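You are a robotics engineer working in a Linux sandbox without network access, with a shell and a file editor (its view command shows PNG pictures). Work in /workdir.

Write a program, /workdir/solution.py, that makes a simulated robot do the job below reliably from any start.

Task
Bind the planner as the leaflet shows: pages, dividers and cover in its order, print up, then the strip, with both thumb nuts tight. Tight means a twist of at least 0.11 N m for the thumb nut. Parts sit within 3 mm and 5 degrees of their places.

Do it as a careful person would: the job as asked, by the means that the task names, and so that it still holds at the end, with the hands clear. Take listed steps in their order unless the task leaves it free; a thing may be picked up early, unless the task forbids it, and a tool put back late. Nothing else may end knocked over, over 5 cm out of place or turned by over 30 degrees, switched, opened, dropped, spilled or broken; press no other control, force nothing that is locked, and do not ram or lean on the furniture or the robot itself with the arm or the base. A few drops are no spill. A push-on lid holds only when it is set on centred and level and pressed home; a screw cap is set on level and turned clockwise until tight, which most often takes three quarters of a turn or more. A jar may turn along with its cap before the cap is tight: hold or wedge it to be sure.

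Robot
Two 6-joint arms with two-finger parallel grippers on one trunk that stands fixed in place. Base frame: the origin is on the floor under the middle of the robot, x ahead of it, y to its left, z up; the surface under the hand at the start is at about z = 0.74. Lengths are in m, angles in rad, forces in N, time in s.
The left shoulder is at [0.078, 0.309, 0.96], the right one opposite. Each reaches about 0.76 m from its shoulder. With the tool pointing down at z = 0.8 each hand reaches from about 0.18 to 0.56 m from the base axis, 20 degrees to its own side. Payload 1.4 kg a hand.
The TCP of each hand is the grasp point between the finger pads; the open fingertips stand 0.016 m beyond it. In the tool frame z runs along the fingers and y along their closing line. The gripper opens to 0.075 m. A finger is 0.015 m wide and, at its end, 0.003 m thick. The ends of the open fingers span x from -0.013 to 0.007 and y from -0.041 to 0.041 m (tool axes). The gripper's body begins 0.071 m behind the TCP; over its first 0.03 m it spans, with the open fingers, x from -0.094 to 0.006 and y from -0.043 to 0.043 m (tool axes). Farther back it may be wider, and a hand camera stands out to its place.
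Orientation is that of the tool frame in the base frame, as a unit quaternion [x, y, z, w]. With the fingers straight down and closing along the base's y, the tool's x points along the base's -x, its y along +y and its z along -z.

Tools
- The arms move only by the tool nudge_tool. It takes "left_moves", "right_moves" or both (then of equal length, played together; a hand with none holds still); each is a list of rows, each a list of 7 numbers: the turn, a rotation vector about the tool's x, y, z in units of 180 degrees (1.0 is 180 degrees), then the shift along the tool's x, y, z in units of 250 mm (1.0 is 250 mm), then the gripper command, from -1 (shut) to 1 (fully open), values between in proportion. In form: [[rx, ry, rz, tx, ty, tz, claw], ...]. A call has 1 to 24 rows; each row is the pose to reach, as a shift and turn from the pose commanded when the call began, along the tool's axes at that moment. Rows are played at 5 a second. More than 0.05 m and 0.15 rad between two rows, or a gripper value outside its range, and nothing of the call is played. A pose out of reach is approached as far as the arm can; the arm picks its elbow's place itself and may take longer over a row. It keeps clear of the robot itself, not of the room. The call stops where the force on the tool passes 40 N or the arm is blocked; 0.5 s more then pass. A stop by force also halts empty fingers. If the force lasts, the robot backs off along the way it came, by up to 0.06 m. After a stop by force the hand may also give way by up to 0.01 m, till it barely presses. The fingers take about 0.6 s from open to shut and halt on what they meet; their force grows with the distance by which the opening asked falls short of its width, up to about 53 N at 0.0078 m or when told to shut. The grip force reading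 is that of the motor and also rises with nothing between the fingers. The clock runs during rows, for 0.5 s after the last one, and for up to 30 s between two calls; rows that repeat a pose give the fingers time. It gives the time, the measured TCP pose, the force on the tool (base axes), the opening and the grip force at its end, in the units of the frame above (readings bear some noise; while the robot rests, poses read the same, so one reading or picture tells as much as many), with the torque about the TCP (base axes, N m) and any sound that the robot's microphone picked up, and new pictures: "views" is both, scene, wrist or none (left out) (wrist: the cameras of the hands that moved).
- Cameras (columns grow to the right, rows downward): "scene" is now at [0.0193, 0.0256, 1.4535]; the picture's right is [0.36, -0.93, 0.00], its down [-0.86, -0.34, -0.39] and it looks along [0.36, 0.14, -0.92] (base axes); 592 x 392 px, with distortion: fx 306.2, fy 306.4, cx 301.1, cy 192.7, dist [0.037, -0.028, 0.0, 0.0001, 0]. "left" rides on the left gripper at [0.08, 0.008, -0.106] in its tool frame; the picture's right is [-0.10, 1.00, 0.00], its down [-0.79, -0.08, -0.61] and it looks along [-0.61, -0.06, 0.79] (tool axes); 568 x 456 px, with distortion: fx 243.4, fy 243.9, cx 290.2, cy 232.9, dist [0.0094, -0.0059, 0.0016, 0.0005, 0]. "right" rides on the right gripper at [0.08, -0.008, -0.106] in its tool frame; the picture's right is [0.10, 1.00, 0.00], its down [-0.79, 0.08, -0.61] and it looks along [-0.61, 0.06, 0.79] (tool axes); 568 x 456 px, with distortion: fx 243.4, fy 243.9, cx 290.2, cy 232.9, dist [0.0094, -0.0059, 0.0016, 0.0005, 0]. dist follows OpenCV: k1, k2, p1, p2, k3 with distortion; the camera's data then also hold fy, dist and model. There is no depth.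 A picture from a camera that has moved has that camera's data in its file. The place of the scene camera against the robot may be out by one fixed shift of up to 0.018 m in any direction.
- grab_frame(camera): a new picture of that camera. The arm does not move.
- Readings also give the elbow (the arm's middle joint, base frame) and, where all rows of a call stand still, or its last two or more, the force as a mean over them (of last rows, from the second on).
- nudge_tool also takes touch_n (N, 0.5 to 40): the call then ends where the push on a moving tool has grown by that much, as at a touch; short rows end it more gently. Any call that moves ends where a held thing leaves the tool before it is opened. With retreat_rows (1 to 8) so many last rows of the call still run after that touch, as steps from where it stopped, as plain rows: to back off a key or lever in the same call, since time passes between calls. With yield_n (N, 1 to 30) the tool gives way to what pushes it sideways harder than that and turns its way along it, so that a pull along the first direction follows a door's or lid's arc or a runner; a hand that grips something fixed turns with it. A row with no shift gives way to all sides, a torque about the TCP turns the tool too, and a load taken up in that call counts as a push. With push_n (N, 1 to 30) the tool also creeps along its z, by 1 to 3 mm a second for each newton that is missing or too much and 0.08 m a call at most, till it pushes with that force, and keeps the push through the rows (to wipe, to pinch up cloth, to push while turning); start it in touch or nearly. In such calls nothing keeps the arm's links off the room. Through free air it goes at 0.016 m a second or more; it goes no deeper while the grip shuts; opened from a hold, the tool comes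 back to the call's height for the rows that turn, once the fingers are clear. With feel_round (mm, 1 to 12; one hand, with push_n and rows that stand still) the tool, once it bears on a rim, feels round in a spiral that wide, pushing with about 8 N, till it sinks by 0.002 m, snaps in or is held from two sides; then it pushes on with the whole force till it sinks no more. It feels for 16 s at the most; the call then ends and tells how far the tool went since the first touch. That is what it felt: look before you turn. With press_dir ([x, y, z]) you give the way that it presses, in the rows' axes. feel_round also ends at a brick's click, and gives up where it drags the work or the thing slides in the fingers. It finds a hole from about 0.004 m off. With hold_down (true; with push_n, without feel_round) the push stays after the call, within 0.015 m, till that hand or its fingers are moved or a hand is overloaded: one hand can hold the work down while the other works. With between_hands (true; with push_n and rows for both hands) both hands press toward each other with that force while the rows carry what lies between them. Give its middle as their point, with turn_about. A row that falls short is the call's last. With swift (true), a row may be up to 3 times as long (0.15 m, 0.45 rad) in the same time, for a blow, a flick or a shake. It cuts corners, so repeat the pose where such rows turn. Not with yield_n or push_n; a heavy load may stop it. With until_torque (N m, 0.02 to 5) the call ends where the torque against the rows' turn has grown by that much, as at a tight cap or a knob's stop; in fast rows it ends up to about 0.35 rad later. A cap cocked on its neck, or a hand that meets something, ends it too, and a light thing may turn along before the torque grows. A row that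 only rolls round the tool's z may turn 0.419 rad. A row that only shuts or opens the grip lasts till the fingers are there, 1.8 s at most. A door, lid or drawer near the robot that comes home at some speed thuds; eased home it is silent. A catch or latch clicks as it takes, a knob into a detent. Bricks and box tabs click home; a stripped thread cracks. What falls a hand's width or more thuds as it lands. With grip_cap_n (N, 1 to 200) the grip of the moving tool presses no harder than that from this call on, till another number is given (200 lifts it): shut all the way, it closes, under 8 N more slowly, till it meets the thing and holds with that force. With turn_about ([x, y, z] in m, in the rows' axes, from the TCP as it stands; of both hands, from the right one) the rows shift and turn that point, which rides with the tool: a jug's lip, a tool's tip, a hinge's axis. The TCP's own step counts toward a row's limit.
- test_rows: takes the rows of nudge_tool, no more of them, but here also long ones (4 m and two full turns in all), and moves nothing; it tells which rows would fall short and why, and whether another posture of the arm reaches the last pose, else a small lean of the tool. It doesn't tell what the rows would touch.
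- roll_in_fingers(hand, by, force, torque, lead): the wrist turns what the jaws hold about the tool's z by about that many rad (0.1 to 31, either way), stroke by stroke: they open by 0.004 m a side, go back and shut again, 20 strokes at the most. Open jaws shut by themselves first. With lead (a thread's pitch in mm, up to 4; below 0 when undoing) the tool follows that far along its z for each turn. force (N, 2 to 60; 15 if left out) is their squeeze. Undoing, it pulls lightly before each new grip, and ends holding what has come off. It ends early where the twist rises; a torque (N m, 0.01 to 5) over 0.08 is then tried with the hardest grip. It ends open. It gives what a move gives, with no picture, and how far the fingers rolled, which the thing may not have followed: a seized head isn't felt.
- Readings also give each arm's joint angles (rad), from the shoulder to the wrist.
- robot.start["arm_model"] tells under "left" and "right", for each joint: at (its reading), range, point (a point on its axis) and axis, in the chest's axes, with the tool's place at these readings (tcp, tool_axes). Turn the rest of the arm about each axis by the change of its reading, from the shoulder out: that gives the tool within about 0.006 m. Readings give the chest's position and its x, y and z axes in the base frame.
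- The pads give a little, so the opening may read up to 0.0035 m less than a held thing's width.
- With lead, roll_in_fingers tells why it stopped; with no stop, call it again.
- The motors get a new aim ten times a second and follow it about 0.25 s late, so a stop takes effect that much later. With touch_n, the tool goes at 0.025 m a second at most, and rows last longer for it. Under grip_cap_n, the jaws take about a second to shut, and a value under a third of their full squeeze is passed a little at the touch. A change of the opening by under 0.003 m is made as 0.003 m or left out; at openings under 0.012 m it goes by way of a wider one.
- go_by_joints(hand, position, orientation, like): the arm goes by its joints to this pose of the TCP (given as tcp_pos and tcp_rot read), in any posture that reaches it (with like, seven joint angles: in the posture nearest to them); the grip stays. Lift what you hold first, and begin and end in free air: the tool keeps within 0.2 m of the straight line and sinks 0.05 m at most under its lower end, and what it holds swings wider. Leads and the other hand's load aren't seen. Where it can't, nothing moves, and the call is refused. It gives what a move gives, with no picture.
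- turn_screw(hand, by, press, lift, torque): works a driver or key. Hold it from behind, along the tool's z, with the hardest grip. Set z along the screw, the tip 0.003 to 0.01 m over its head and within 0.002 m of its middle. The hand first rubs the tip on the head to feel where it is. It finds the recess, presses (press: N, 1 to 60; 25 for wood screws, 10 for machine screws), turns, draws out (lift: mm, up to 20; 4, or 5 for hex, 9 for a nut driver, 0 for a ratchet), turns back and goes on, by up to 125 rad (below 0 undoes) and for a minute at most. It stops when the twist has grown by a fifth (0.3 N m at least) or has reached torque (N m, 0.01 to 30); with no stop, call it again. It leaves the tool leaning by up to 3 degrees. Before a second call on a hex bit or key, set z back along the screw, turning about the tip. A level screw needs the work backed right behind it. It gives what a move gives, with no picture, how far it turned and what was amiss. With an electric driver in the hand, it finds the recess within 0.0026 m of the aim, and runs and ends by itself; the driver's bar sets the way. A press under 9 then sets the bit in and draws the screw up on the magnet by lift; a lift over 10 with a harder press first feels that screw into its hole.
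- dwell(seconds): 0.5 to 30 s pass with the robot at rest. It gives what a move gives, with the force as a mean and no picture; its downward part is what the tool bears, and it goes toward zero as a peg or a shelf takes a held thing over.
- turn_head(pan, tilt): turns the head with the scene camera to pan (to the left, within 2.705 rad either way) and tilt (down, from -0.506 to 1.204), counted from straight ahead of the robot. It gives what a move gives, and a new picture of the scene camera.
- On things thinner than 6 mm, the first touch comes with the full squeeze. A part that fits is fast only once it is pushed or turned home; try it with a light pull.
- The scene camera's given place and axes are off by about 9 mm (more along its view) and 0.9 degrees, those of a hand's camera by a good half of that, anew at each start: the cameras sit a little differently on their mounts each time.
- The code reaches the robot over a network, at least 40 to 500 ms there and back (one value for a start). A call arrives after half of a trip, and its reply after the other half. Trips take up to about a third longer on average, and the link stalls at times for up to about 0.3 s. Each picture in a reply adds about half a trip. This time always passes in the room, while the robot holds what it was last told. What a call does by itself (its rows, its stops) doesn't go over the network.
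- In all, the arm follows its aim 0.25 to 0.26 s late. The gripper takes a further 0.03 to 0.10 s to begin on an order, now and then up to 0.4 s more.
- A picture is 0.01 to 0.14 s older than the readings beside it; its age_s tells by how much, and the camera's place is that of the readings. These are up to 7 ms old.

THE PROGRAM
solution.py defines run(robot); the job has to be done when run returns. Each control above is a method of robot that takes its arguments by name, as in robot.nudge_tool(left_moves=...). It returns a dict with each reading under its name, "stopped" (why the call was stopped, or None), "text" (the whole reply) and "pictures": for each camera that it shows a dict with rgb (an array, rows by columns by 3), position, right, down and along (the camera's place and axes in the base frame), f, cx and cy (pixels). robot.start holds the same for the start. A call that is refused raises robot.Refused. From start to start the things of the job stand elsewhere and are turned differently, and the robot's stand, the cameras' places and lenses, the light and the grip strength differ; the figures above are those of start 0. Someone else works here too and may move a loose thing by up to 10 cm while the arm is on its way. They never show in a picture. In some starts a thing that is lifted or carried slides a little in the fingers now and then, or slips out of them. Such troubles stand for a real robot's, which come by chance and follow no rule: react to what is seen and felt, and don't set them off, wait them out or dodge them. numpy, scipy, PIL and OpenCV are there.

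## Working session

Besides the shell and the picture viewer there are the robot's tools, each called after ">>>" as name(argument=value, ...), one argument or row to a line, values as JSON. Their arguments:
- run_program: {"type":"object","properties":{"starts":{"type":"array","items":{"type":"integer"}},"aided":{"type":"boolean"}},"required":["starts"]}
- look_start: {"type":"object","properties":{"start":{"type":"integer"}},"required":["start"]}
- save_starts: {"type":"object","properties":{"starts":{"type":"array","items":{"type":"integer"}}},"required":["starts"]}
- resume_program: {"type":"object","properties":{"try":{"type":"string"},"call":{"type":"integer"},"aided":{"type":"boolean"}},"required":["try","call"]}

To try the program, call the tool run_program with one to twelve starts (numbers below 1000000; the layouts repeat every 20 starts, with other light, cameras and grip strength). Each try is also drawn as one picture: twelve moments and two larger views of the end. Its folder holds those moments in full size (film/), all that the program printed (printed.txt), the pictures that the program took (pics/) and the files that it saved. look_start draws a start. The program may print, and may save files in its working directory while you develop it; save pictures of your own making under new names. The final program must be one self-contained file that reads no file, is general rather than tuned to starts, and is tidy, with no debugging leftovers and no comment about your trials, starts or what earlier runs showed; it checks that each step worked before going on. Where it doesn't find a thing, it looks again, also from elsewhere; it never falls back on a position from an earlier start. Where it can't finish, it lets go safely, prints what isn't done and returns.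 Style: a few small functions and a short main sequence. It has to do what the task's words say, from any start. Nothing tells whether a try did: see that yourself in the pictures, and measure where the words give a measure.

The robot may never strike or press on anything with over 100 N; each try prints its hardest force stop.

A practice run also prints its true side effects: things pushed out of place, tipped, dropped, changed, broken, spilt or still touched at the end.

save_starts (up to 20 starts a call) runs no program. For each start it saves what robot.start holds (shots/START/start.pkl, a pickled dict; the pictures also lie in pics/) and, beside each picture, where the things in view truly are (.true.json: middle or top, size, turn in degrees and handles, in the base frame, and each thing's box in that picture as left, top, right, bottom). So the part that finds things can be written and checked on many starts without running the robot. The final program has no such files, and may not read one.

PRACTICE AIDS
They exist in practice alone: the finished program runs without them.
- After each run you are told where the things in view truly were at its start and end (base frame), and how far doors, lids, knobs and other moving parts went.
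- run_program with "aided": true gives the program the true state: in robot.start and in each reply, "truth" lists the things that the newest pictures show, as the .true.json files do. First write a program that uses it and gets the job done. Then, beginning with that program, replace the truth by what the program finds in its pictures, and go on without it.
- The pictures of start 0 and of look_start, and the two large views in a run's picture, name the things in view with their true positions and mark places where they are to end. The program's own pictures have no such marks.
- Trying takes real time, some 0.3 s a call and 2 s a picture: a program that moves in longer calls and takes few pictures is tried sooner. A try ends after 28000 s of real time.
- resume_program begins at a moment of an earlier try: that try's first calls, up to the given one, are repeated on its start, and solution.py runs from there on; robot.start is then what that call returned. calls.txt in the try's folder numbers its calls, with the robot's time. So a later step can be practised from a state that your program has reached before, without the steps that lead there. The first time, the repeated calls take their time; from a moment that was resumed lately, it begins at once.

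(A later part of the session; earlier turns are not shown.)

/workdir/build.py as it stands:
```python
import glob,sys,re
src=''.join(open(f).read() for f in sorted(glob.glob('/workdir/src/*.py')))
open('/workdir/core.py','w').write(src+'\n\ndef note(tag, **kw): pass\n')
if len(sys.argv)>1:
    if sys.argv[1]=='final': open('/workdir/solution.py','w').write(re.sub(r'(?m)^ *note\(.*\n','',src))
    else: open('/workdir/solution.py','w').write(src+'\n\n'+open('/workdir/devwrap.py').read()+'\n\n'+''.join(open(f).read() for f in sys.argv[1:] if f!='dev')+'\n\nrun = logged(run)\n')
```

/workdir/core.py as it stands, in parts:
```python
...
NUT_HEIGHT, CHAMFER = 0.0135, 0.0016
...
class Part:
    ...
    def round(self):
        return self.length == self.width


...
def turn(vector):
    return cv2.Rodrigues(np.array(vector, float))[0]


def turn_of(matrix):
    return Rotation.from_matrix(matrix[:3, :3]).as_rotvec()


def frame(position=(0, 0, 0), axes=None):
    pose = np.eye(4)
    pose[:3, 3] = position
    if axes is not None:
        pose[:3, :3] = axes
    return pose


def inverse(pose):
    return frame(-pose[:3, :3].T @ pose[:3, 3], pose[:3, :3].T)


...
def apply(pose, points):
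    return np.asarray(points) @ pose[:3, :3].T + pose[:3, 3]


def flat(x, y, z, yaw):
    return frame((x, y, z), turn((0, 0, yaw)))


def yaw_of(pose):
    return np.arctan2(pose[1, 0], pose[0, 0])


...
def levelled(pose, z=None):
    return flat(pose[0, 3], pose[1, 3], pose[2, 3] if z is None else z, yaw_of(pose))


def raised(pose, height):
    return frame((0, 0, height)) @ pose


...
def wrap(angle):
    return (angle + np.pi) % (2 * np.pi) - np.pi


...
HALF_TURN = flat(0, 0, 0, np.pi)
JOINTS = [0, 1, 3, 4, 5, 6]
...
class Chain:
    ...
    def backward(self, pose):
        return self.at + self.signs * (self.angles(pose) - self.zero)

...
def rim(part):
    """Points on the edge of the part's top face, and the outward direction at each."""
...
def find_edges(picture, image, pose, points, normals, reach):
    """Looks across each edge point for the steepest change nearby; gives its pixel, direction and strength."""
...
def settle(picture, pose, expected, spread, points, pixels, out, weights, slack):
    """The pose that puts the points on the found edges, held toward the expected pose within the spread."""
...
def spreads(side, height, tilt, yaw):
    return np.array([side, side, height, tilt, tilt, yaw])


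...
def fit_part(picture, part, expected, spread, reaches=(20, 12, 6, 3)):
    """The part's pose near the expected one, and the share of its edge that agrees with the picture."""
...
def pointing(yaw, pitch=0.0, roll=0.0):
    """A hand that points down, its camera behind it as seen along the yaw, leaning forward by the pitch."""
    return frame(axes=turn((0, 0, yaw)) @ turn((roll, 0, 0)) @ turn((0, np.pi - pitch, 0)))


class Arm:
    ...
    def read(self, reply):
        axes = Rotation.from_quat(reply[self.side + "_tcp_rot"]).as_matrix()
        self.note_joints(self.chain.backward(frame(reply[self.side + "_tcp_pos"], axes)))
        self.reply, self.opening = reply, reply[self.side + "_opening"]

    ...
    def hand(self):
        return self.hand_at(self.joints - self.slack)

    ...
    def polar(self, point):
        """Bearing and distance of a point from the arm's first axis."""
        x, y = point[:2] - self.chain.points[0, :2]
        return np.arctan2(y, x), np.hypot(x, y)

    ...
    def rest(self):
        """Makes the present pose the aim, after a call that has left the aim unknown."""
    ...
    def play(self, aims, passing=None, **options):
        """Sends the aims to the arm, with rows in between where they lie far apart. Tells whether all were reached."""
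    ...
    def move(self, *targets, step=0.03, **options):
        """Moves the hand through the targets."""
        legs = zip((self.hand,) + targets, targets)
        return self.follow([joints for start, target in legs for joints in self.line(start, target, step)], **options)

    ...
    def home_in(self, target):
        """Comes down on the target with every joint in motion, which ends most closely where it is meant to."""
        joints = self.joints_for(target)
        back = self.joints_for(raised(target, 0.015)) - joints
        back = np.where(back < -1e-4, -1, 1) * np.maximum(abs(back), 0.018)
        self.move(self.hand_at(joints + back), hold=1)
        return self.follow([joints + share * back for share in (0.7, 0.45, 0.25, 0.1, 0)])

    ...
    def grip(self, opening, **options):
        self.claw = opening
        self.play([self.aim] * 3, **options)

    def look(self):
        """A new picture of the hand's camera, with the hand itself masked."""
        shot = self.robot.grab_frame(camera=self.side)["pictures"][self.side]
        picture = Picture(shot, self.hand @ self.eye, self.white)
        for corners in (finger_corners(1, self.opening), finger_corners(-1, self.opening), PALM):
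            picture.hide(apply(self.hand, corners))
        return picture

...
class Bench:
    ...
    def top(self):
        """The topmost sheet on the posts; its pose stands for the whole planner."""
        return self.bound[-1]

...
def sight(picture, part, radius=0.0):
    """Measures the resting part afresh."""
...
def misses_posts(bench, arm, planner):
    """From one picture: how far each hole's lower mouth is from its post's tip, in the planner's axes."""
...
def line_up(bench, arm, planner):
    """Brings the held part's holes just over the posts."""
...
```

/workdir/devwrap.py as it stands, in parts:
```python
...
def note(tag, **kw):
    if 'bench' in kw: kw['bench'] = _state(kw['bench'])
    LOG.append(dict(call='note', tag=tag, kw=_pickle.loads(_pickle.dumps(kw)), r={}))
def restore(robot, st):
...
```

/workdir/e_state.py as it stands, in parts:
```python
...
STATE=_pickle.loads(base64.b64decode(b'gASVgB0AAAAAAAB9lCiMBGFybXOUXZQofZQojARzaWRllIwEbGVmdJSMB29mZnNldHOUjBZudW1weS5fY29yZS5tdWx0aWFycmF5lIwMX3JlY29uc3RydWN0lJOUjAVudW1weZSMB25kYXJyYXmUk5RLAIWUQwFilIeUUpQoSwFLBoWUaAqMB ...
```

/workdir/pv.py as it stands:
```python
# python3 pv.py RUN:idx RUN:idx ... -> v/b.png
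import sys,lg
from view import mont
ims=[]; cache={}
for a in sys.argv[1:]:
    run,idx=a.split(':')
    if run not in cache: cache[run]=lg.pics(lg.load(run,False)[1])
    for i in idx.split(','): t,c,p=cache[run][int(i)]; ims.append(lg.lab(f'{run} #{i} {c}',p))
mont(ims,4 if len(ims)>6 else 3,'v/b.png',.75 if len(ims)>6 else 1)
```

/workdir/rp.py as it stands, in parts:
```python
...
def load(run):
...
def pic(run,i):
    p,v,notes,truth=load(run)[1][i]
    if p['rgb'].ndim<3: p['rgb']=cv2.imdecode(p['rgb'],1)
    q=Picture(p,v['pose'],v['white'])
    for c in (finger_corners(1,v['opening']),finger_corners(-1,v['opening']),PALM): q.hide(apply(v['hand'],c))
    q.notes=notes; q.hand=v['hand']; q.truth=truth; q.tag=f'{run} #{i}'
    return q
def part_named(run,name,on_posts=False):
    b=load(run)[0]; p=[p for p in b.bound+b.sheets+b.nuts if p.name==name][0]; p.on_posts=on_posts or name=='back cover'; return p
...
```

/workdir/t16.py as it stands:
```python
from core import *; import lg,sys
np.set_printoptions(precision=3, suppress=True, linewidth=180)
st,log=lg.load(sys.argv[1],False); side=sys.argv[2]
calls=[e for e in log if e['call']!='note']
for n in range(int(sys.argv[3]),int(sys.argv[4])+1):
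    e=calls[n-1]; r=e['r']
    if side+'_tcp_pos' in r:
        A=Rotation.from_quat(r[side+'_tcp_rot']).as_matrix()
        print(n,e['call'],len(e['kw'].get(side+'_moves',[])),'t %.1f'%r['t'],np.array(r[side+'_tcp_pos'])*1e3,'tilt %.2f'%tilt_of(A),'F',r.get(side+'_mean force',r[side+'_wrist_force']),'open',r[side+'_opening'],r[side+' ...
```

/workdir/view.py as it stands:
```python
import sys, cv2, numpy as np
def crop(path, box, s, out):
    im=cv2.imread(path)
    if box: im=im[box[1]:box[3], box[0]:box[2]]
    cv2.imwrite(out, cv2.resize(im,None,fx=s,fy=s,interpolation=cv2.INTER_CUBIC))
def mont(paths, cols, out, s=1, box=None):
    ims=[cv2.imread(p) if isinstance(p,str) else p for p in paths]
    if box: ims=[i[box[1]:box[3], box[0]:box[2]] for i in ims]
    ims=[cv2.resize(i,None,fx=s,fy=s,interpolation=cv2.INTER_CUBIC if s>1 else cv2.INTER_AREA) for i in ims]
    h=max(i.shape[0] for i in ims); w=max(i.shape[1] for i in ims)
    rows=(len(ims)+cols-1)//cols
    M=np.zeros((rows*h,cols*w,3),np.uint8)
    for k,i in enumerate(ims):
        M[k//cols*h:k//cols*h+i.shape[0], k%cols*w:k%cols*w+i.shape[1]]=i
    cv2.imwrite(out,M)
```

View /workdir/v/b.png

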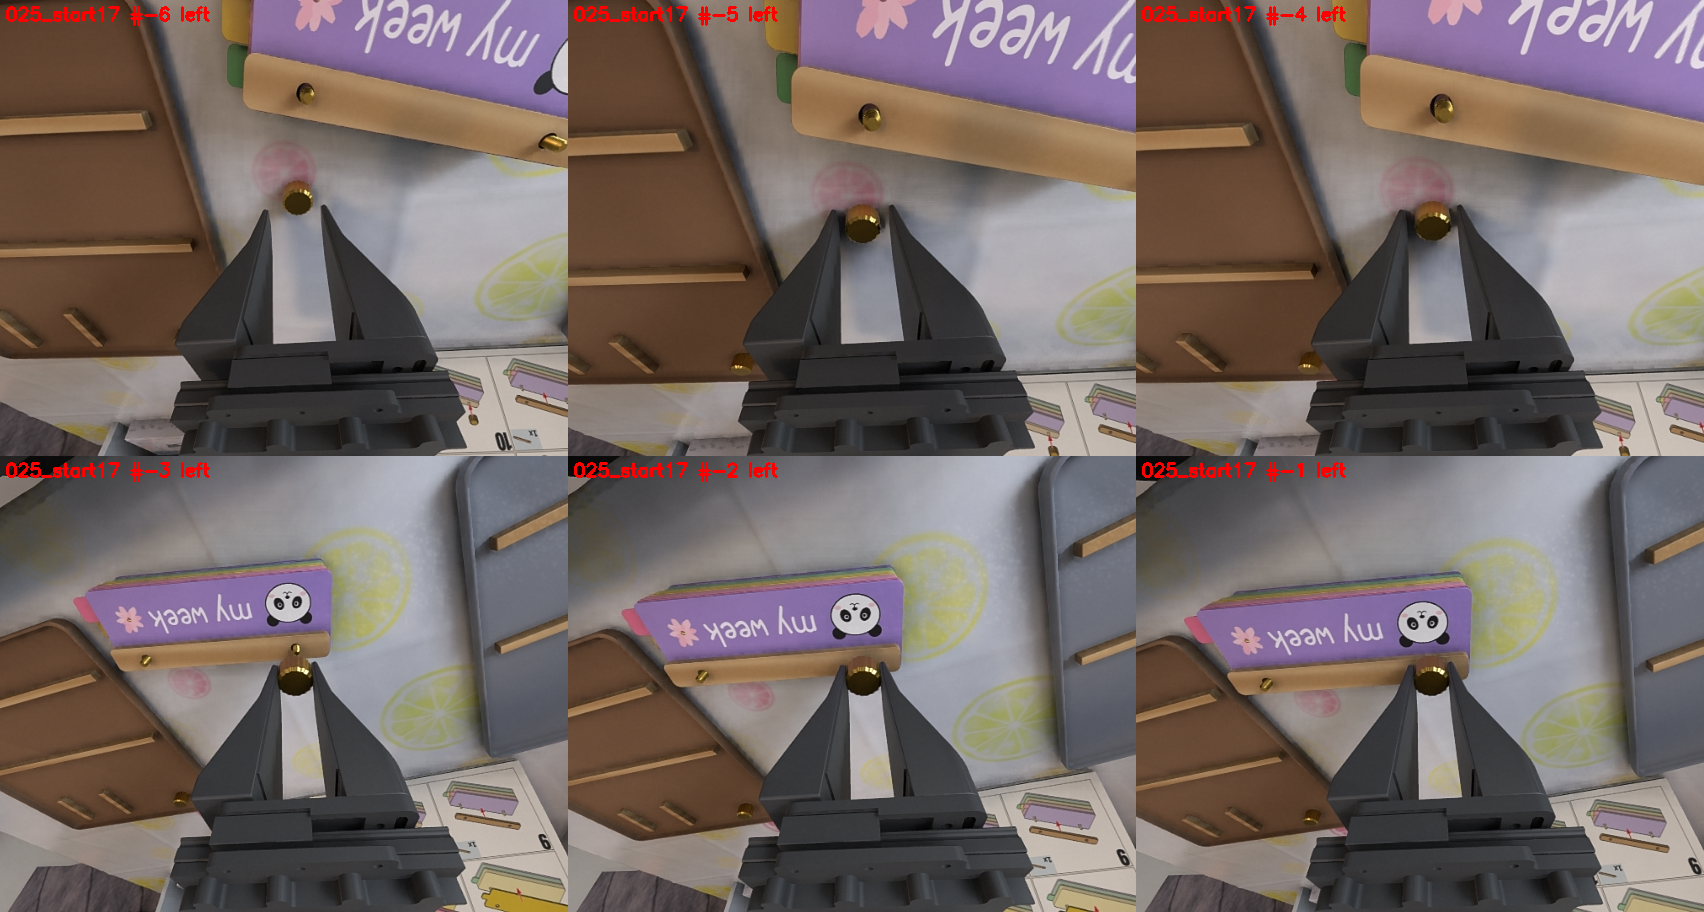

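```bash
cd /workdir; cat > t23.py <<'E'
from rp import *
import sys
run='025_start17'
nut=part_named(run,'thumb nut'); strip=part_named(run,'strip',True); fc=part_named(run,'front cover',True)
b,P,log=load(run)
st=[e for e in log if e.get('tag')=='state'][0]['kw']['bench']
A=st['arms'][0]; print('eye',A['eye'][:3,3]*1e3,'mount',A['mount'][:3,3]*1e3,'base',A['base'][:3,3]*1e3, 'grasp',inverse(A['grasp'])[:3,3]*1e3)
sp=st['parts'][8]['pose']; fp=st['parts'][7]['pose']
for i in (8,9,14,15,16):
    q=pic(run,i)
    s,sh=fit_part(q,strip,sp,spreads(.01,.01,.01,.05),(12,6,3))
    f,fh=fit_part(q,fc,sp@frame((0,-0.018,-0.005)) if abs(wrap(yaw_of(sp)-yaw_of(fp)))<1 else sp@HALF_TURN@frame((0,-0.018,-0.005)),spreads(.01,.01,.01,.05),(12,6,3))
    print(i,'hand z %.1f'%((q.hand[2,3]-.74)*1e3),'strip %.2f'%sh,(s[:3,3]-(0,0,.74))*1e3,turn_of(inverse(levelled(s))@s),'cover %.2f'%fh,(f[:3,3]-(0,0,.74))*1e3)
    if i>=14:
        e=q.hand@inverse(A['grasp'])
        shoulder,normals=rim(nut); pts,nn=np.vstack([(nut.corner-CHAMFER)*normals,shoulder]),np.vstack([normals,normals]); pose=e
        for reach in (1.5,1.2,1.2):
            px,out,strength=find_edges(q,q.rgb,pose,pts,nn,reach); pose,miss=settle(q,pose,e,spreads(.01,.02,.001,.001),pts,px,out,1.0*(strength>4),.5)
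        print('   nut free depth',(pose-e)[:3,3]*1e3,(pose[:3,3]-(0,0,.74))*1e3,[t['centre'] for t in q.truth if 'nut' in t['name']][0])
for i in (12,13):
    q=pic(run,i); print(i,'hand z',(q.hand[2,3]-.74)*1e3)
    s,sh=fit_part(q,strip,sp,spreads(.01,.01,.01,.05),(12,6,3)); print(sh,(s[:3,3]-(0,0,.74))*1e3)
E
python3 t23.py; python3 t16.py 025_start17 left 30 45
```

```text
eye [  79.196    4.987 -119.925] mount [  78.281    7.288 -121.766] base [ 6.001 -3.172 -0.898] grasp [ -0.748  -0.191 -12.38 ]
8 hand z 86.8 strip 0.97 [279.059 189.868  39.147] [-0.001 -0.001 -0.   ] cover 0.89 [262.664 195.956  35.445]
9 hand z 49.2 strip 0.97 [278.867 190.023  39.546] [-0.  0.  0.] cover 0.71 [262.398 196.321  34.774]
14 hand z 66.6 strip 0.94 [278.705 190.378  39.385] [-0.001 -0.001 -0.   ] cover 0.76 [262.273 196.407  34.397]
   nut free depth [-0.133  0.056  0.207] [292.77  239.929  79.216] [0.287, 0.239, 0.816]
15 hand z 50.4 strip 0.94 [278.647 190.444  39.682] [-0.001 -0.001 -0.   ] cover 0.79 [262.362 196.239  34.747]
   nut free depth [-0.046  0.049  0.094] [291.595 240.379  62.854] [0.286, 0.24, 0.8]
16 hand z 44.2 strip 0.88 [278.622 190.255  38.926] [-0.001 -0.    -0.   ] cover 0.78 [262.24  196.427  34.399]
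   nut free depth [-0.056  0.048  0.099] [289.618 241.719  56.667] [0.284, 0.241, 0.794]
12 hand z -1.521370333416483
1.0128205128205128 [278.987 190.25   37.585]
13 hand z -4.283286757319704
0.9866666666666667 [278.717 190.839  36.797]
30 nudge_tool 18 t 1050.1 [320.3 127.3 819.2] tilt 0.05 F [0.16, 0.53, 1.52] open 0.0299 0.1  
32 nudge_tool 10 t 1053.3 [321.6 129.7 783.3] tilt 0.04 F [0.09, -0.18, 1.21] open 0.0299 0.0  
34 nudge_tool 12 t 1056.9 [319.6 132.4 758. ] tilt 0.04 F [-0.24, -0.43, 1.14] open 0.0299 0.0  
36 nudge_tool 10 t 1060.0 [322.4 131.  756.3] tilt 0.04 F [-3.26, 0.96, 5.22] open 0.0299 0.0  
38 nudge_tool 3 t 1062.6 [323.5 131.  756.5] tilt 0.04 F [-3.08, 0.73, 4.9] open 0.019 11.1  
39 nudge_tool 20 t 1067.3 [286.4 237.8 825.4] tilt 0.05 F [1.92, -1.12, -0.96] open 0.0194 11.6  
41 nudge_tool 4 t 1069.4 [284.8 236.4 824.4] tilt 0.03 F [2.3, 0.6, -0.3] open 0.0194 11.1  
42 nudge_tool 10 t 1072.0 [284.8 238.3 808.5] tilt 0.04 F [-0.01, -0.66, 1.34] open 0.0194 10.8  
44 nudge_tool 11 t 1075.5 [283.  239.6 803. ] tilt 0.04 F [-0.12, -0.65, 4.39] open 0.0194 11.2  
```

```bash
cd /workdir; cat st.py; python3 st.py 025_start17 43; cat runs/025_start17/calls.txt | sed -n '436,450p' | cut -c1-150; cat >> devwrap.py <<'E'
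def tell(robot, tag, arm=None):
    r = robot.grab_frame(camera=arm.side if arm else 'scene')
    print(tag, ' | '.join('%s %s %s yaw %d tilt %d' % (t['name'][-5:], t['centre'][:2], t['foot_top_z'], t['yaw'], t['tilt']) for t in r['truth']
                     if ('nut' in t['name'] and t['centre'][2] > 0.77) or 'strip' in t['name']),
          *([np.round(arm.reply[arm.side + '_wrist_force'], 1), np.round(arm.reply[arm.side + '_torque'], 2), 'z %.1f' % (arm.hand[2, 3] * 1e3), 'j6 %.2f' % arm.joints[5]] if arm else []))
E
cat > e8.py <<'E'
def run(robot):
    bench = restore(robot, STATE)
    arm = bench.arms[0]
    held = inverse(arm.grasp); los = arm.eye[:3, 3] - held[:3, 3]
    held[:3, 3] += los / abs(los[2]) * 0.0035; arm.grasp = inverse(held)
    planner = bench.top().pose
    line_up(bench, arm, planner)
    tell(robot, 'hover', arm)
    arm.move(raised(arm.hand, -0.006), step=0.004, learn=0)
    misses_posts(bench, arm, planner)
    tell(robot, 'down', arm)
    note('state', bench=bench)
    for k in range(3):
        r = robot.roll_in_fingers(hand='left', by=6.28, force=10, lead=1.0)
        say('roll', r); arm.read(r)
        tell(robot, 'rolled', arm)
E
python3 build.py e_state.py e8.py
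```

```text
# python3 st.py RUN CALL -> e_state.py with STATE (last note('state') at or before CALL)
import sys,lg,pickle,base64
st,log=lg.load(sys.argv[1],False); n=0; S=None
for e in log:
    if e['call']!='note': n+=1
    elif e['tag']=='state':
        print('state at',n,sum(p['on_posts'] for p in e['kw']['bench']['parts']))
        if len(sys.argv)>2 and n<=int(sys.argv[2]): S=e['kw']['bench']
if S: open('e_state.py','w').write('import base64\nSTATE=_pickle.loads(base64.b64decode(%r))\n'%base64.b64encode(pickle.dumps(S)))
state at 43 9
state at 45 9
436 1060.0 s nudge_tool
437 1060.1 s grab_frame
438 1062.6 s nudge_tool
439 1067.3 s nudge_tool
440 1067.4 s grab_frame
441 1069.4 s nudge_tool
442 1072.0 s nudge_tool
443 1072.2 s grab_frame
444 1075.5 s nudge_tool
445 1075.7 s grab_frame
```

>>> resume_program(
  try="025_start17",
  call=443,
  aided=true,
)

```text
start 17: the program ran to its end; ended at 1161 s after 17 calls; force stops 0; side effects: none; picture: runs/026_start17/film.png
truly, at the start (base frame, m): planner back cover middle [0.383, 0.189, 0.764], turned 137.0 degrees; green page block middle [0.304, 0.507, 0.756], turned 9.0 degrees; green divider middle [0.295, -0.156, 0.753], turned -4.0 degrees; yellow page block middle [0.317, 0.42, 0.756], turned 9.0 degrees; yellow divider middle [0.307, 0.02, 0.753], turned -4.0 degrees; pink page block middle [0.29, 0.594, 0.756], turned 9.0 degrees; pink divider middle [0.301, -0.068, 0.753], turned -4.0 degrees; planner front cover middle [0.452, 0.53, 0.753], turned -81.0 degrees; binding strip middle [0.445, -0.128, 0.754], turned -94.0 degrees; thumb nut middle [0.432, -0.015, 0.751], turned -94.0 degrees; thumb nut middle [0.472, 0.002, 0.751], turned -174.0 degrees; brown divider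 tray middle [0.353, -0.072, 0.746], turned -94.0 degrees; grey page tray middle [0.358, 0.515, 0.746], turned -81.0 degrees
truly, at the end (base frame, m): planner back cover middle [0.282, 0.284, 0.764], turned 90.0 degrees; green page block middle [0.282, 0.284, 0.747], turned 90.0 degrees; green divider middle [0.283, 0.289, 0.752], turned 90.0 degrees; yellow page block middle [0.283, 0.284, 0.757], turned 90.0 degrees; yellow divider middle [0.283, 0.29, 0.762], turned 90.0 degrees; pink page block middle [0.283, 0.284, 0.767], turned 91.0 degrees; pink divider middle [0.283, 0.29, 0.772], turned 91.0 degrees; planner front cover middle [0.283, 0.285, 0.774], turned 91.0 degrees; binding strip middle [0.264, 0.284, 0.778], turned -89.0 degrees; thumb nut middle [0.265, 0.232, 0.791], turned -81.0 degrees; thumb nut middle [0.475, 0.0, 0.751], turned -174.0 degrees; grey page tray middle [0.357, 0.524, 0.746], turned -83.0 degrees; brown divider tray middle [0.357, -0.074, 0.746], turned -94.0 degrees; planner leaflet middle [0.643, 0.226, 0.873], turned -91.0 degrees
truly, parts that move: lilac notebook cover turns from 0 (shut) to 185 (open) degrees: -0 at the start, -0 to -0 on the way, -0 at the end
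hover strip [0.274, 0.189] [0.775, 0.78] yaw 74 tilt 0 | b nut [0.289, 0.239] [0.79, 0.804] yaw 175 tilt 0 [ 1.  -0.6  0.2] [0.03 0.06 0.02] z 787.9 j6 -0.03
down strip [0.274, 0.189] [0.775, 0.78] yaw 74 tilt 0 | b nut [0.289, 0.239] [0.785, 0.798] yaw 175 tilt 0 [-0.6 -1.   4.1] [-0.02  0.04 -0.02] z 782.1 j6 -0.04
run:1373 NameError("name 'say' is not defined")
calls 17 cpu 3
```

```bash
cd /workdir; python3 tr.py 026_start17; python3 - <<'E'
import lg
st,log=lg.load('026_start17',False)
r=log[-1]['r']; print(r['text']); print([k for k in r])
E
cat >> devwrap.py <<'E'
def say(tag, r):
    print(tag, r['stopped'], '|', ' '.join(l for l in r['text'].split('\n') if not l.startswith(('left_', 'right_', 'chest', 'head')))[:420])
E
```

```text
6#2 load thumb nut share=0.955 slip=0.2 -0.1 -0.0 0.0 0.0 0.0
6#2 planner share=0.99 moved=0.5 -0.2 0.1 -0.0 -0.1 0.4
6#2 misses misses=-0.3 0.7 18.5
9#3 load thumb nut share=0.929 slip=0.0 -0.1 -0.0 0.0 0.0 0.0
9#3 planner share=0.968 moved=-0.0 -0.1 -0.0 -0.0 0.0 -0.3
9#3 misses misses=0.8 -0.3 2.5
12#4 load thumb nut share=0.928 slip=0.0 -0.0 -0.0 0.0 0.0 0.0
12#4 planner share=0.979 moved=-0.0 0.1 0.0 -0.0 0.0 -0.4
12#4 misses misses=0.2 0.2 2.6
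15#6 load thumb nut share=0.954 slip=-0.1 -0.3 -0.0 0.0 0.0 -0.0
15#6 planner share=0.966 moved=0.7 -0.0 0.1 -0.0 -0.1 -0.3
15#6 misses misses=-0.6 0.1 -3.4
16#7 state 
17 roll_in_fingers !! the grip shut on nothing  t: 1161.1 left_tcp_pos: [0.2915, 0.2453, 0.798] left_tcp_rot: [-0.505, 0.863, -0.024, -0.017] left_wrist_force: [0.2, -0.1, -0.1] left_mean force: [0.08, -0.28, 0.72] left_torque: [0.0, 0.01, 0.0] lef
t: 1161.1
left_tcp_pos: [0.2915, 0.2453, 0.798]
left_tcp_rot: [-0.505, 0.863, -0.024, -0.017]
left_wrist_force: [0.2, -0.1, -0.1]
left_mean force: [0.08, -0.28, 0.72]
left_torque: [0.0, 0.01, 0.0]
left_opening: 0.0
left_finger_force: 0.1
left_joint angles: [0.026, 0.225, 0.0, 2.389, 0.529, 1.511, 1.084]
left_elbow: [0.1391, 0.2981, 1.2171]
right_tcp_pos: [0.2682, -0.4816, 0.9684]
right_tcp_rot: [0.356, 0.934, -0.009, -0.003]
right_wrist_force: [-0.7, 0.4, 1.0]
right_mean force: [0.0, 0.07, -0.13]
right_torque: [-0.01, 0.0, 0.0]
right_opening: 0.0751
right_finger_force: 0.0
right_joint angles: [-0.709, 0.185, 0.0, 1.669, 1.288, 1.59, 0.019]
right_elbow: [0.1119, -0.3453, 1.22]
chest position: [-0.0002, -0.0001, 0.96]
chest axes: [[1.0, 0.0, 0.0], [0.0, 1.0, 0.0], [0.0, 0.0, 1.0]]
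head pan, tilt: [0.36, 1.15]
fingers rolled: 4.887
strokes: 5
stopped: the grip shut on nothing
['stopped', 'text', 't', 'left_tcp_pos', 'left_tcp_rot', 'left_wrist_force', 'left_mean force', 'left_torque', 'left_opening', 'left_finger_force', 'left_joint angles', 'left_elbow', 'right_tcp_pos', 'right_tcp_rot', 'right_wrist_force', 'right_mean force', 'right_torque', 'right_opening', 'right_finger_force', 'right_joint angles', 'right_elbow', 'chest position', 'chest axes', 'head pan, tilt', 'fingers rolled', 'strokes', 'truth', 'pictures']
```

View /workdir/runs/026_start17/film.png

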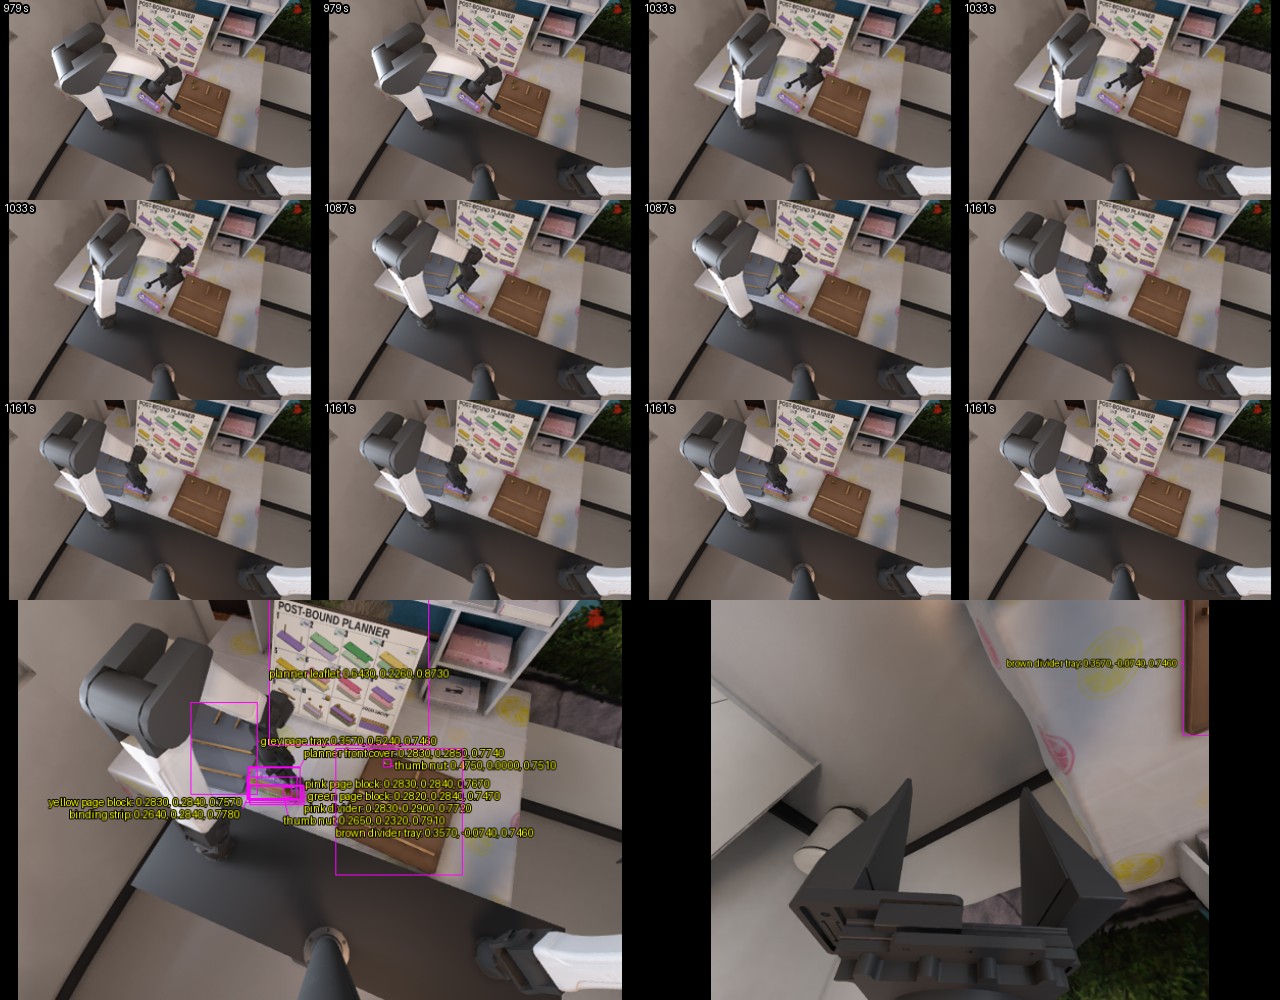

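```bash
cd /workdir; python3 st.py 026_start17 16; tail -3 runs/026_start17/calls.txt; cat > e9.py <<'E'
def twist(robot, arm, by, rows, **kw):
    moves = [[0, 0, by * (k + 1) / rows / np.pi, 0, 0, 0, -1] for k in range(rows)]
    moves += moves[-1:] * 2
    r = robot.nudge_tool(**{arm.side + '_moves': moves}, **kw)
    arm.read(r); say('twist', r); tell(robot, '   ', arm)
def run(robot):
    bench = restore(robot, STATE)
    arm = bench.arms[0]
    tell(robot, 'start', arm)
    twist(robot, arm, 0, 6, push_n=10, grip_cap_n=25)
    for k in range(5):
        twist(robot, arm, 0.4, 4, push_n=10, until_torque=0.2)
E
python3 build.py e_state.py e9.py
```

```text
state at 16 9
458 1091.2 s grab_frame
459 1091.8 s grab_frame
460 1161.1 s roll_in_fingers
```

>>> resume_program(
  try="026_start17",
  call=459,
  aided=true,
)

```text
start 17: the program ran to its end; ended at 1108 s after 17 calls; force stops 0; side effects: pl nut0 is still touched; picture: runs/027_start17/film.png
truly, at the start (base frame, m): planner back cover middle [0.383, 0.189, 0.764], turned 137.0 degrees; green page block middle [0.304, 0.507, 0.756], turned 9.0 degrees; green divider middle [0.295, -0.156, 0.753], turned -4.0 degrees; yellow page block middle [0.317, 0.42, 0.756], turned 9.0 degrees; yellow divider middle [0.307, 0.02, 0.753], turned -4.0 degrees; pink page block middle [0.29, 0.594, 0.756], turned 9.0 degrees; pink divider middle [0.301, -0.068, 0.753], turned -4.0 degrees; planner front cover middle [0.452, 0.53, 0.753], turned -81.0 degrees; binding strip middle [0.445, -0.128, 0.754], turned -94.0 degrees; thumb nut middle [0.432, -0.015, 0.751], turned -94.0 degrees; thumb nut middle [0.472, 0.002, 0.751], turned -174.0 degrees; brown divider tray middle [0.353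, -0.072, 0.746], turned -94.0 degrees; grey page tray middle [0.358, 0.515, 0.746], turned -81.0 degrees
truly, at the end (base frame, m): planner back cover middle [0.259, 0.196, 0.764], turned -106.0 degrees; green page block middle [0.259, 0.195, 0.747], turned -106.0 degrees; green divider middle [0.257, 0.19, 0.752], turned -106.0 degrees; yellow page block middle [0.258, 0.195, 0.757], turned -106.0 degrees; yellow divider middle [0.256, 0.19, 0.762], turned -106.0 degrees; pink page block middle [0.258, 0.195, 0.767], turned -106.0 degrees; pink divider middle [0.257, 0.19, 0.772], turned -106.0 degrees; planner front cover middle [0.259, 0.196, 0.774], turned -106.0 degrees; binding strip middle [0.276, 0.19, 0.778], turned 74.0 degrees; thumb nut middle [0.29, 0.241, 0.791], turned 65.0 degrees; thumb nut middle [0.475, 0.0, 0.751], turned -174.0 degrees; grey page tray middle [0.358, 0.515, 0.746], turned -81.0 degrees; brown divider tray middle [0.357, -0.074, 0.746], turned -94.0 degrees; planner leaflet middle [0.643, 0.226, 0.873], turned -91.0 degrees
start strip [0.274, 0.189] [0.775, 0.78] yaw 74 tilt 0 | b nut [0.289, 0.239] [0.785, 0.798] yaw 175 tilt 0 [ 0.2 -0.2  2. ] [ 0.01 -0.02  0.02] z 781.8 j6 -0.04
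twist None | t: 1096.7 left joints allow a turn about the tool's z of: [2.094, -2.269]
    strip [0.275, 0.189] [0.775, 0.78] yaw 74 tilt 0 | b nut [0.289, 0.239] [0.785, 0.798] yaw 176 tilt 0 [-1.   0.8 10.8] [ 0.03 -0.01 -0.03] z 780.9 j6 -0.04
twist None | t: 1098.8 left joints allow a turn about the tool's z of: [1.745, -2.618]
    strip [0.275, 0.189] [0.775, 0.78] yaw 74 tilt 0 | b nut [0.289, 0.239] [0.785, 0.798] yaw 156 tilt 0 [ 0.  -0.8 11.5] [ 0.1  -0.02  0.07] z 780.1 j6 -0.36
twist None | t: 1100.9 left joints allow a turn about the tool's z of: [1.222, -2.967]
    strip [0.275, 0.189] [0.775, 0.78] yaw 74 tilt 0 | b nut [0.289, 0.24] [0.784, 0.798] yaw 134 tilt 0 [-0.4 -1.4 11.9] [ 0.02 -0.01  0.03] z 779.3 j6 -0.70
twist None | t: 1103.0 left joints allow a turn about the tool's z of: [0.873, -3.316]
    strip [0.275, 0.189] [0.775, 0.78] yaw 74 tilt 0 | b nut [0.289, 0.24] [0.784, 0.798] yaw 111 tilt 0 [-0.7 -2.4 12.9] [0.04 0.05 0.  ] z 779.2 j6 -1.05
twist None | t: 1105.1 left joints allow a turn about the tool's z of: [0.524, -3.84]
    strip [0.275, 0.19] [0.775, 0.78] yaw 74 tilt 0 | b nut [0.29, 0.24] [0.784, 0.798] yaw 88 tilt 0 [-0.8 -2.  12.6] [0.01 0.05 0.08] z 779.1 j6 -1.43
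twist None | t: 1107.2 left joints allow a turn about the tool's z of: [0.175, -4.189]
    strip [0.276, 0.19] [0.775, 0.78] yaw 74 tilt 0 | b nut [0.29, 0.241] [0.784, 0.798] yaw 65 tilt 0 [-3.  -2.9 12.7] [0.   0.   0.02] z 778.8 j6 -1.84
calls 17 cpu 0
```

```bash
cd /workdir; cat > e10.py <<'E'
def twist(arm, by, step=0.14, **kw):
    count = int(abs(by) / step) + 1
    done = arm.play([arm.aim @ flat(0, 0, 0, by * (k + 1) / count) for k in range(count)], **kw)
    say('twist', arm.reply); tell(arm.robot, '   ', arm)
    if done: arm.rest()
    return done
def around_nut(bench, arm, nut, roll):
    top = bench.top()
    spot = apply(top.pose, (nut.post, top.hole_y, 0.007))
    return frame(spot) @ pointing(arm.polar(spot)[0] + roll)
def run(robot):
    bench = restore(robot, STATE)
    arm = bench.arms[0]; nut = arm.load
    arm.play([arm.aim] * 4, push_n=8, grip_cap_n=15)
    twist(arm, 1.7, push_n=8, until_torque=0.1)
    for k in range(12):
        arm.grip(0.032); arm.load = None
        arm.move(around_nut(bench, arm, nut, 1.65))
        for _ in range(3):
            picture = arm.look()
            sight(picture, bench.top())
            target = around_nut(bench, arm, nut, 1.65)
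            miss = (inverse(target) @ arm.hand)[:3, 3]
            print('miss', miss * 1e3)
            if abs(miss).max() < 0.002: break
            arm.home_in(target)
        arm.grip(0.0, grip_cap_n=15)
        note('state', bench=bench)
        arm.play([arm.aim] * 4, push_n=8)
        if not twist(arm, 3.3, push_n=8, until_torque=0.1): break
    note('state', bench=bench)
E
python3 build.py e_state.py e10.py
```

```text
(no output)
```

>>> resume_program(
  try="026_start17",
  call=459,
  aided=true,
)

```text
start 17: the program ran to its end; ended at 1113 s after 12 calls; force stops 0; side effects: none; picture: runs/028_start17/film.png
truly, at the start (base frame, m): planner back cover middle [0.383, 0.189, 0.764], turned 137.0 degrees; green page block middle [0.304, 0.507, 0.756], turned 9.0 degrees; green divider middle [0.295, -0.156, 0.753], turned -4.0 degrees; yellow page block middle [0.317, 0.42, 0.756], turned 9.0 degrees; yellow divider middle [0.307, 0.02, 0.753], turned -4.0 degrees; pink page block middle [0.29, 0.594, 0.756], turned 9.0 degrees; pink divider middle [0.301, -0.068, 0.753], turned -4.0 degrees; planner front cover middle [0.452, 0.53, 0.753], turned -81.0 degrees; binding strip middle [0.445, -0.128, 0.754], turned -94.0 degrees; thumb nut middle [0.432, -0.015, 0.751], turned -94.0 degrees; thumb nut middle [0.472, 0.002, 0.751], turned -174.0 degrees; brown divider tray middle [0.353, -0.072, 0.746], turned -94.0 degrees; grey page tray middle [0.358, 0.515, 0.746], turned -81.0 degrees
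truly, at the end (base frame, m): planner back cover middle [0.267, 0.19, 0.764], turned -96.0 degrees; green page block middle [0.268, 0.19, 0.747], turned -96.0 degrees; yellow page block middle [0.267, 0.189, 0.757], turned -96.0 degrees; yellow divider middle [0.266, 0.184, 0.762], turned -96.0 degrees; pink page block middle [0.267, 0.189, 0.767], turned -96.0 degrees; pink divider middle [0.266, 0.185, 0.772], turned -96.0 degrees; planner front cover middle [0.267, 0.19, 0.774], turned -96.0 degrees; binding strip middle [0.285, 0.188, 0.778], turned 85.0 degrees; thumb nut middle [0.291, 0.239, 0.791], turned 95.0 degrees; thumb nut middle [0.475, 0.0, 0.751], turned -174.0 degrees; grey page tray middle [0.358, 0.515, 0.746], turned -81.0 degrees; brown divider tray middle [0.357, -0.074, 0.746], turned -94.0 degrees; planner leaflet middle [0.643, 0.226, 0.873], turned -91.0 degrees
twist None | t: 1099.9 left joints allow a turn about the tool's z of: [0.349, -3.84]
    strip [0.275, 0.19] [0.775, 0.78] yaw 74 tilt 0 | b nut [0.289, 0.24] [0.784, 0.798] yaw 84 tilt 0 [ 1.  -1.9  5.3] [0.04 0.06 0.  ] z 774.4 j6 -1.50
run:1381 > sight:1023 Trouble('could not make out the strip')
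calls 12 cpu 1
```

```bash
cd /workdir; python3 t16.py 028_start17 left 1 12; python3 tr.py 028_start17; rm v/b.png;  python3 pv.py 028_start17:0,2,3
```

```text
3 go_by_joints 0 t 1093.3 [287.5 237.7 800.5] tilt 0.05 F [0.4, 0.1, 2.3] open 0.019 11.3  
4 go_by_joints 0 t 1094.4 [287.5 237.8 800.5] tilt 0.05 F [0.6, -0.4, 1.8] open 0.019 10.6  
5 nudge_tool 4 t 1095.8 [288.  237.4 799.8] tilt 0.05 F [-0.51, 0.21, 4.52] open 0.019 11.0  
6 nudge_tool 13 t 1099.9 [286.5 236.8 791.4] tilt 0.05 F [1.0, -1.9, 5.3] open 0.0194 11.3  
8 go_by_joints 0 t 1101.5 [286.3 237.3 791. ] tilt 0.05 F [0.3, 0.4, 0.4] open 0.019 15.2  
9 nudge_tool 3 t 1103.0 [285.8 237.1 790.8] tilt 0.05 F [-0.65, 0.26, 0.2] open 0.032 0.0  
10 nudge_tool 24 t 1108.7 [286.5 238.9 803.3] tilt 0.04 F [1.9, -0.9, -0.4] open 0.032 0.0  
11 nudge_tool 15 t 1112.3 [286.9 237.3 807. ] tilt 0.04 F [2.5, -0.5, -0.65] open 0.032 0.1  
12#3 sight strip share=0.429 pose=(280 190 38.5 -107d) was=(278 190 39.7 -105d)
```

View /workdir/v/b.png

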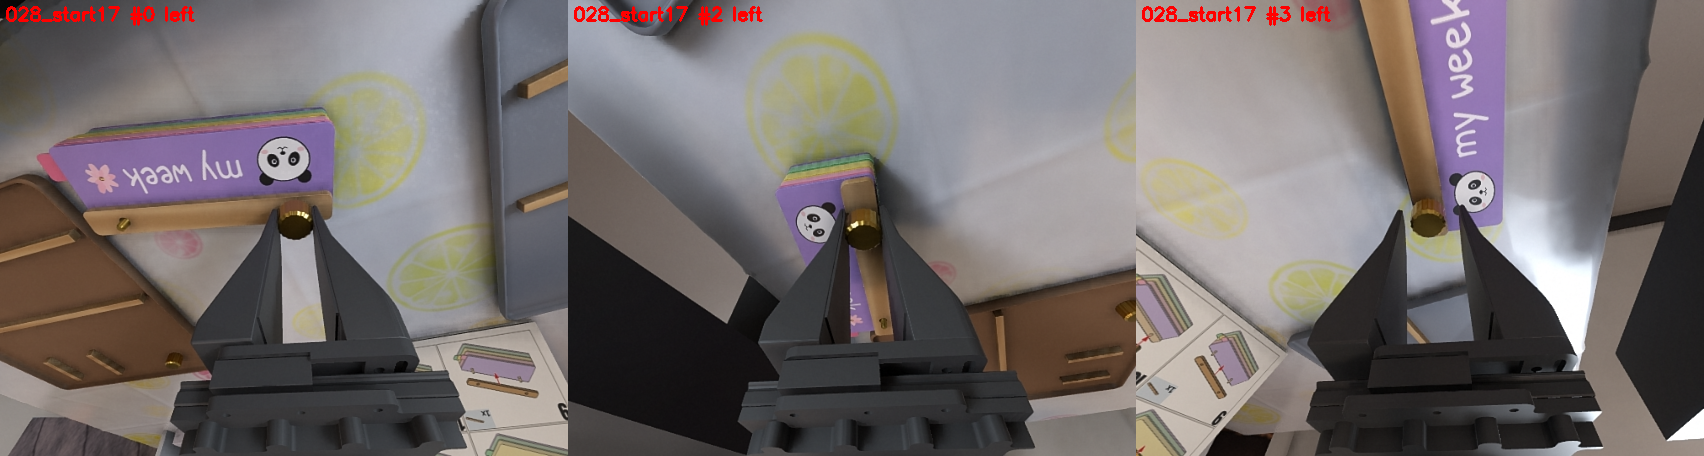

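```bash
cd /workdir; python3 t16.py 027_start17 left 1 17; python3 - <<'E'
import lg
for run in ('027_start17','028_start17'):
  st,log=lg.load(run,False)
  for e in log:
    if e['call']=='nudge_tool': print({k:v for k,v in e['kw'].items() if 'moves' not in k}, e['kw']['left_moves'][-1], e['r']['left_torque'], e['r']['left_joint angles'][-1])
E
```

```text
3 go_by_joints 0 t 1093.3 [287.9 238.  800.3] tilt 0.05 F [0.2, -0.2, 2.0] open 0.019 11.6  
4 go_by_joints 0 t 1094.2 [287.8 238.  800.3] tilt 0.05 F [-1.0, 0.1, 0.7] open 0.019 11.1  
6 nudge_tool 8 t 1096.7 [287.8 237.7 799.1] tilt 0.05 F [-0.78, 0.58, 8.67] open 0.019 25.4  
8 nudge_tool 6 t 1098.8 [287.9 236.9 798. ] tilt 0.05 F [0.5, -1.15, 12.78] open 0.019 25.1  
10 nudge_tool 6 t 1100.9 [287.7 236.6 797. ] tilt 0.05 F [0.42, -2.07, 11.09] open 0.019 25.0  
12 nudge_tool 6 t 1103.0 [287.4 236.6 796.5] tilt 0.05 F [0.48, -2.02, 11.89] open 0.019 25.0  
14 nudge_tool 6 t 1105.1 [287.2 236.8 796.2] tilt 0.05 F [-0.62, -1.86, 11.75] open 0.019 25.0  
16 nudge_tool 6 t 1107.2 [287.2 237.5 795.9] tilt 0.04 F [-1.67, -1.93, 11.54] open 0.019 25.0  
{'push_n': 10, 'grip_cap_n': 25} [0, 0, 0.0, 0, 0, 0, -1] [0.03, -0.01, -0.03] -0.037
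{'push_n': 10, 'until_torque': 0.2} [0, 0, 0.12732395447351627, 0, 0, 0, -1] [0.1, -0.02, 0.07] -0.358
{'push_n': 10, 'until_torque': 0.2} [0, 0, 0.12732395447351627, 0, 0, 0, -1] [0.02, -0.01, 0.03] -0.698
{'push_n': 10, 'until_torque': 0.2} [0, 0, 0.12732395447351627, 0, 0, 0, -1] [0.04, 0.05, 0.0] -1.054
{'push_n': 10, 'until_torque': 0.2} [0, 0, 0.12732395447351627, 0, 0, 0, -1] [0.01, 0.05, 0.08] -1.429
{'push_n': 10, 'until_torque': 0.2} [0, 0, 0.12732395447351627, 0, 0, 0, -1] [0.0, 0.0, 0.02] -1.841
{'push_n': 8, 'grip_cap_n': 15} [0.0, 0.0, 0.0, 0.0, 0.0, 0.0, -1.0] [0.0, 0.08, -0.05] -0.037
{'push_n': 8, 'until_torque': 0.1} [-3.593636054016279e-18, 8.733398235182416e-18, 0.5411268065124439, 0.0, 0.0, 0.0, -1.0] [0.04, 0.06, 0.0] -1.503
{} [0.0, 0.0, 0.0, 0.0, 0.0, 0.0, -0.1466666666666666] [-0.01, 0.0, -0.02] -1.508
{} [-0.015235471622473708, -0.010307148760686889, -0.7818216880957556, 0.01686429450928917, 0.0017659025717385868, -0.05624228784533081, -0.1466666666666666] [0.0, 0.02, -0.02] 0.627
{} [-0.00034068891834823737, -0.0006708081513127101, -0.27311036234802494, 0.002659704173761268, -0.003763397700455251, -0.015429693441874726, -0.1466666666666666] [-0.02, 0.08, -0.02] 1.431
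```

```bash
cd /workdir; cat > t24.py <<'E'
from rp import *
import sys
run=sys.argv[1]; side=sys.argv[2]; a0,a1=int(sys.argv[3]),int(sys.argv[4])
b,P,log=load(run); arm=[a for a in b.arms if a.side==side][0]; aim=None; n=0
for e in log:
    if e['call']=='note': continue
    n+=1; r=e['r']
    if e['call']=='go_by_joints' and e['kw']['hand']==side: aim=frame(e['kw']['position'],Rotation.from_quat(e['kw']['orientation']).as_matrix())
    elif e['call']=='nudge_tool' and side+'_moves' in e['kw']:
        m=np.array(e['kw'][side+'_moves'][-1]); aim=aim@frame(m[3:6]*.25,turn(m[:3]*np.pi))
    else: continue
    if a0<=n<=a1:
        j=np.array(r[side+'_joint angles'])[JOINTS]; print(n,e['call'][:5],len(e['kw'].get(side+'_moves',[])),'%.1f'%r['t'],j,(arm.chain.backward(aim)-j)*1e3//1,r[side+'_torque'],r[side+'_wrist_force'])
E
python3 t24.py 028_start17 left 1 12; python3 t24.py 019_start17 left 1 26
```

```text
3 go_by 0 1093.3 [ 0.241  0.283  2.281  0.569  1.524 -0.037] [-2.  1. -1. -2. -1. -1.] [0.01, -0.03, 0.02] [0.4, 0.1, 2.3]
5 nudge 4 1095.8 [ 0.243  0.284  2.281  0.565  1.525 -0.037] [-4.  0. -1.  2. -2. -1.] [0.0, 0.08, -0.05] [-0.2, 0.3, 9.3]
6 nudge 13 1099.9 [ 0.424  0.169  2.475  0.492  1.52  -1.503] [ -4. -45.   4.  28.   5. -54.] [0.04, 0.06, 0.0] [1.0, -1.9, 5.3]
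8 go_by 0 1101.5 [ 0.422  0.168  2.478  0.49   1.52  -1.52 ] [ 0.  0. -3.  1.  0. 16.] [0.0, 0.08, -0.03] [0.3, 0.4, 0.4]
9 nudge 3 1103.0 [ 0.424  0.168  2.478  0.49   1.52  -1.508] [-2.  0. -3.  1.  0.  4.] [-0.01, 0.0, -0.02] [-0.4, -0.5, -0.3]
10 nudge 24 1108.7 [0.124 0.236 2.335 0.557 1.531 0.627] [-10. -18.   9. -11.   6.  19.] [0.0, 0.02, -0.02] [1.9, -0.9, -0.4]
11 nudge 15 1112.3 [0.056 0.124 2.463 0.543 1.534 1.431] [-11. -19.   6.  -7.   3.   4.] [-0.02, 0.08, -0.02] [3.1, -0.5, -0.6]
1 go_by 0 0.8 [-0.6    0.115  1.817  1.223  1.576 -0.595] [-1.  1. -3.  1. -1.  0.] [0.0, 0.02, 0.0] [-1.4, -0.8, -0.2]
4 nudge 12 8.5 [-0.379  0.264  1.543  1.241  1.576  0.023] [ 10.  13. -14.   3.  10.   8.] [0.01, -0.06, -0.03] [-3.9, -1.0, -2.5]
6 nudge 15 14.5 [-0.873  0.497  1.593  0.89   1.581  0.009] [ -4.  25. -19.  -4.   5.  -1.] [-0.01, -0.01, -0.01] [-1.1, -3.0, 1.0]
8 nudge 15 19.7 [-0.915  0.81   1.016  1.4    1.653  0.613] [ -8.  28. -26.  12.  -9.  12.] [0.05, -0.02, -0.05] [-3.7, -4.6, -0.7]
10 nudge 15 25.0 [-0.941  0.213  2.068  0.525  1.73   1.047] [ 10. -21.  12. -13.  10.   9.] [-0.06, 0.01, -0.03] [2.3, 2.5, -0.3]
12 nudge 18 31.2 [-0.571  0.215  1.937  0.749  2.03   0.579] [  7. -23.  11. -13.  13. -15.] [-0.05, 0.01, 0.05] [3.0, 1.7, 0.6]
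14 nudge 16 37.2 [-1.033  1.019  0.963  1.293  1.288 -0.182] [ -7.  20. -10.   5.  -9.  -6.] [0.02, 0.02, 0.01] [-2.3, -5.6, -0.6]
16 nudge 15 43.1 [-1.185 -0.087  2.014  0.873  1.213 -0.524] [ -8. -21.  19.   2. -12.  -5.] [0.03, 0.02, 0.01] [2.5, 2.0, 1.1]
18 nudge 18 49.6 [-0.71   0.333  2.009  0.545  1.604 -0.955] [ 9. 20.  5. -9. 10. -4.] [-0.02, 0.0, 0.03] [0.2, 0.6, 1.1]
20 nudge 16 56.2 [-1.203  0.442  1.564  1.103  1.063 -0.967] [-12.  17. -13.   8. -14.  -7.] [0.02, 0.03, 0.01] [-1.6, -3.7, -0.9]
22 nudge 14 62.1 [-0.838  0.471  1.801  0.599  1.593 -0.176] [  9.  22. -24.  -2.  11.   5.] [-0.01, 0.03, -0.02] [-0.9, -1.8, 0.4]
24 nudge 14 68.5 [-1.012  0.593  1.531  0.894  1.449  0.182] [ -8.  17. -13.   4. -12.   9.] [0.04, 0.0, -0.04] [-1.2, -2.6, 0.4]
26 nudge 11 76.6 [-0.716  0.18   1.682  1.276  1.531 -0.045] [  8. -21.   2.  11.   9.  -9.] [0.02, -0.06, 0.05] [1.2, 1.8, 0.1]
```

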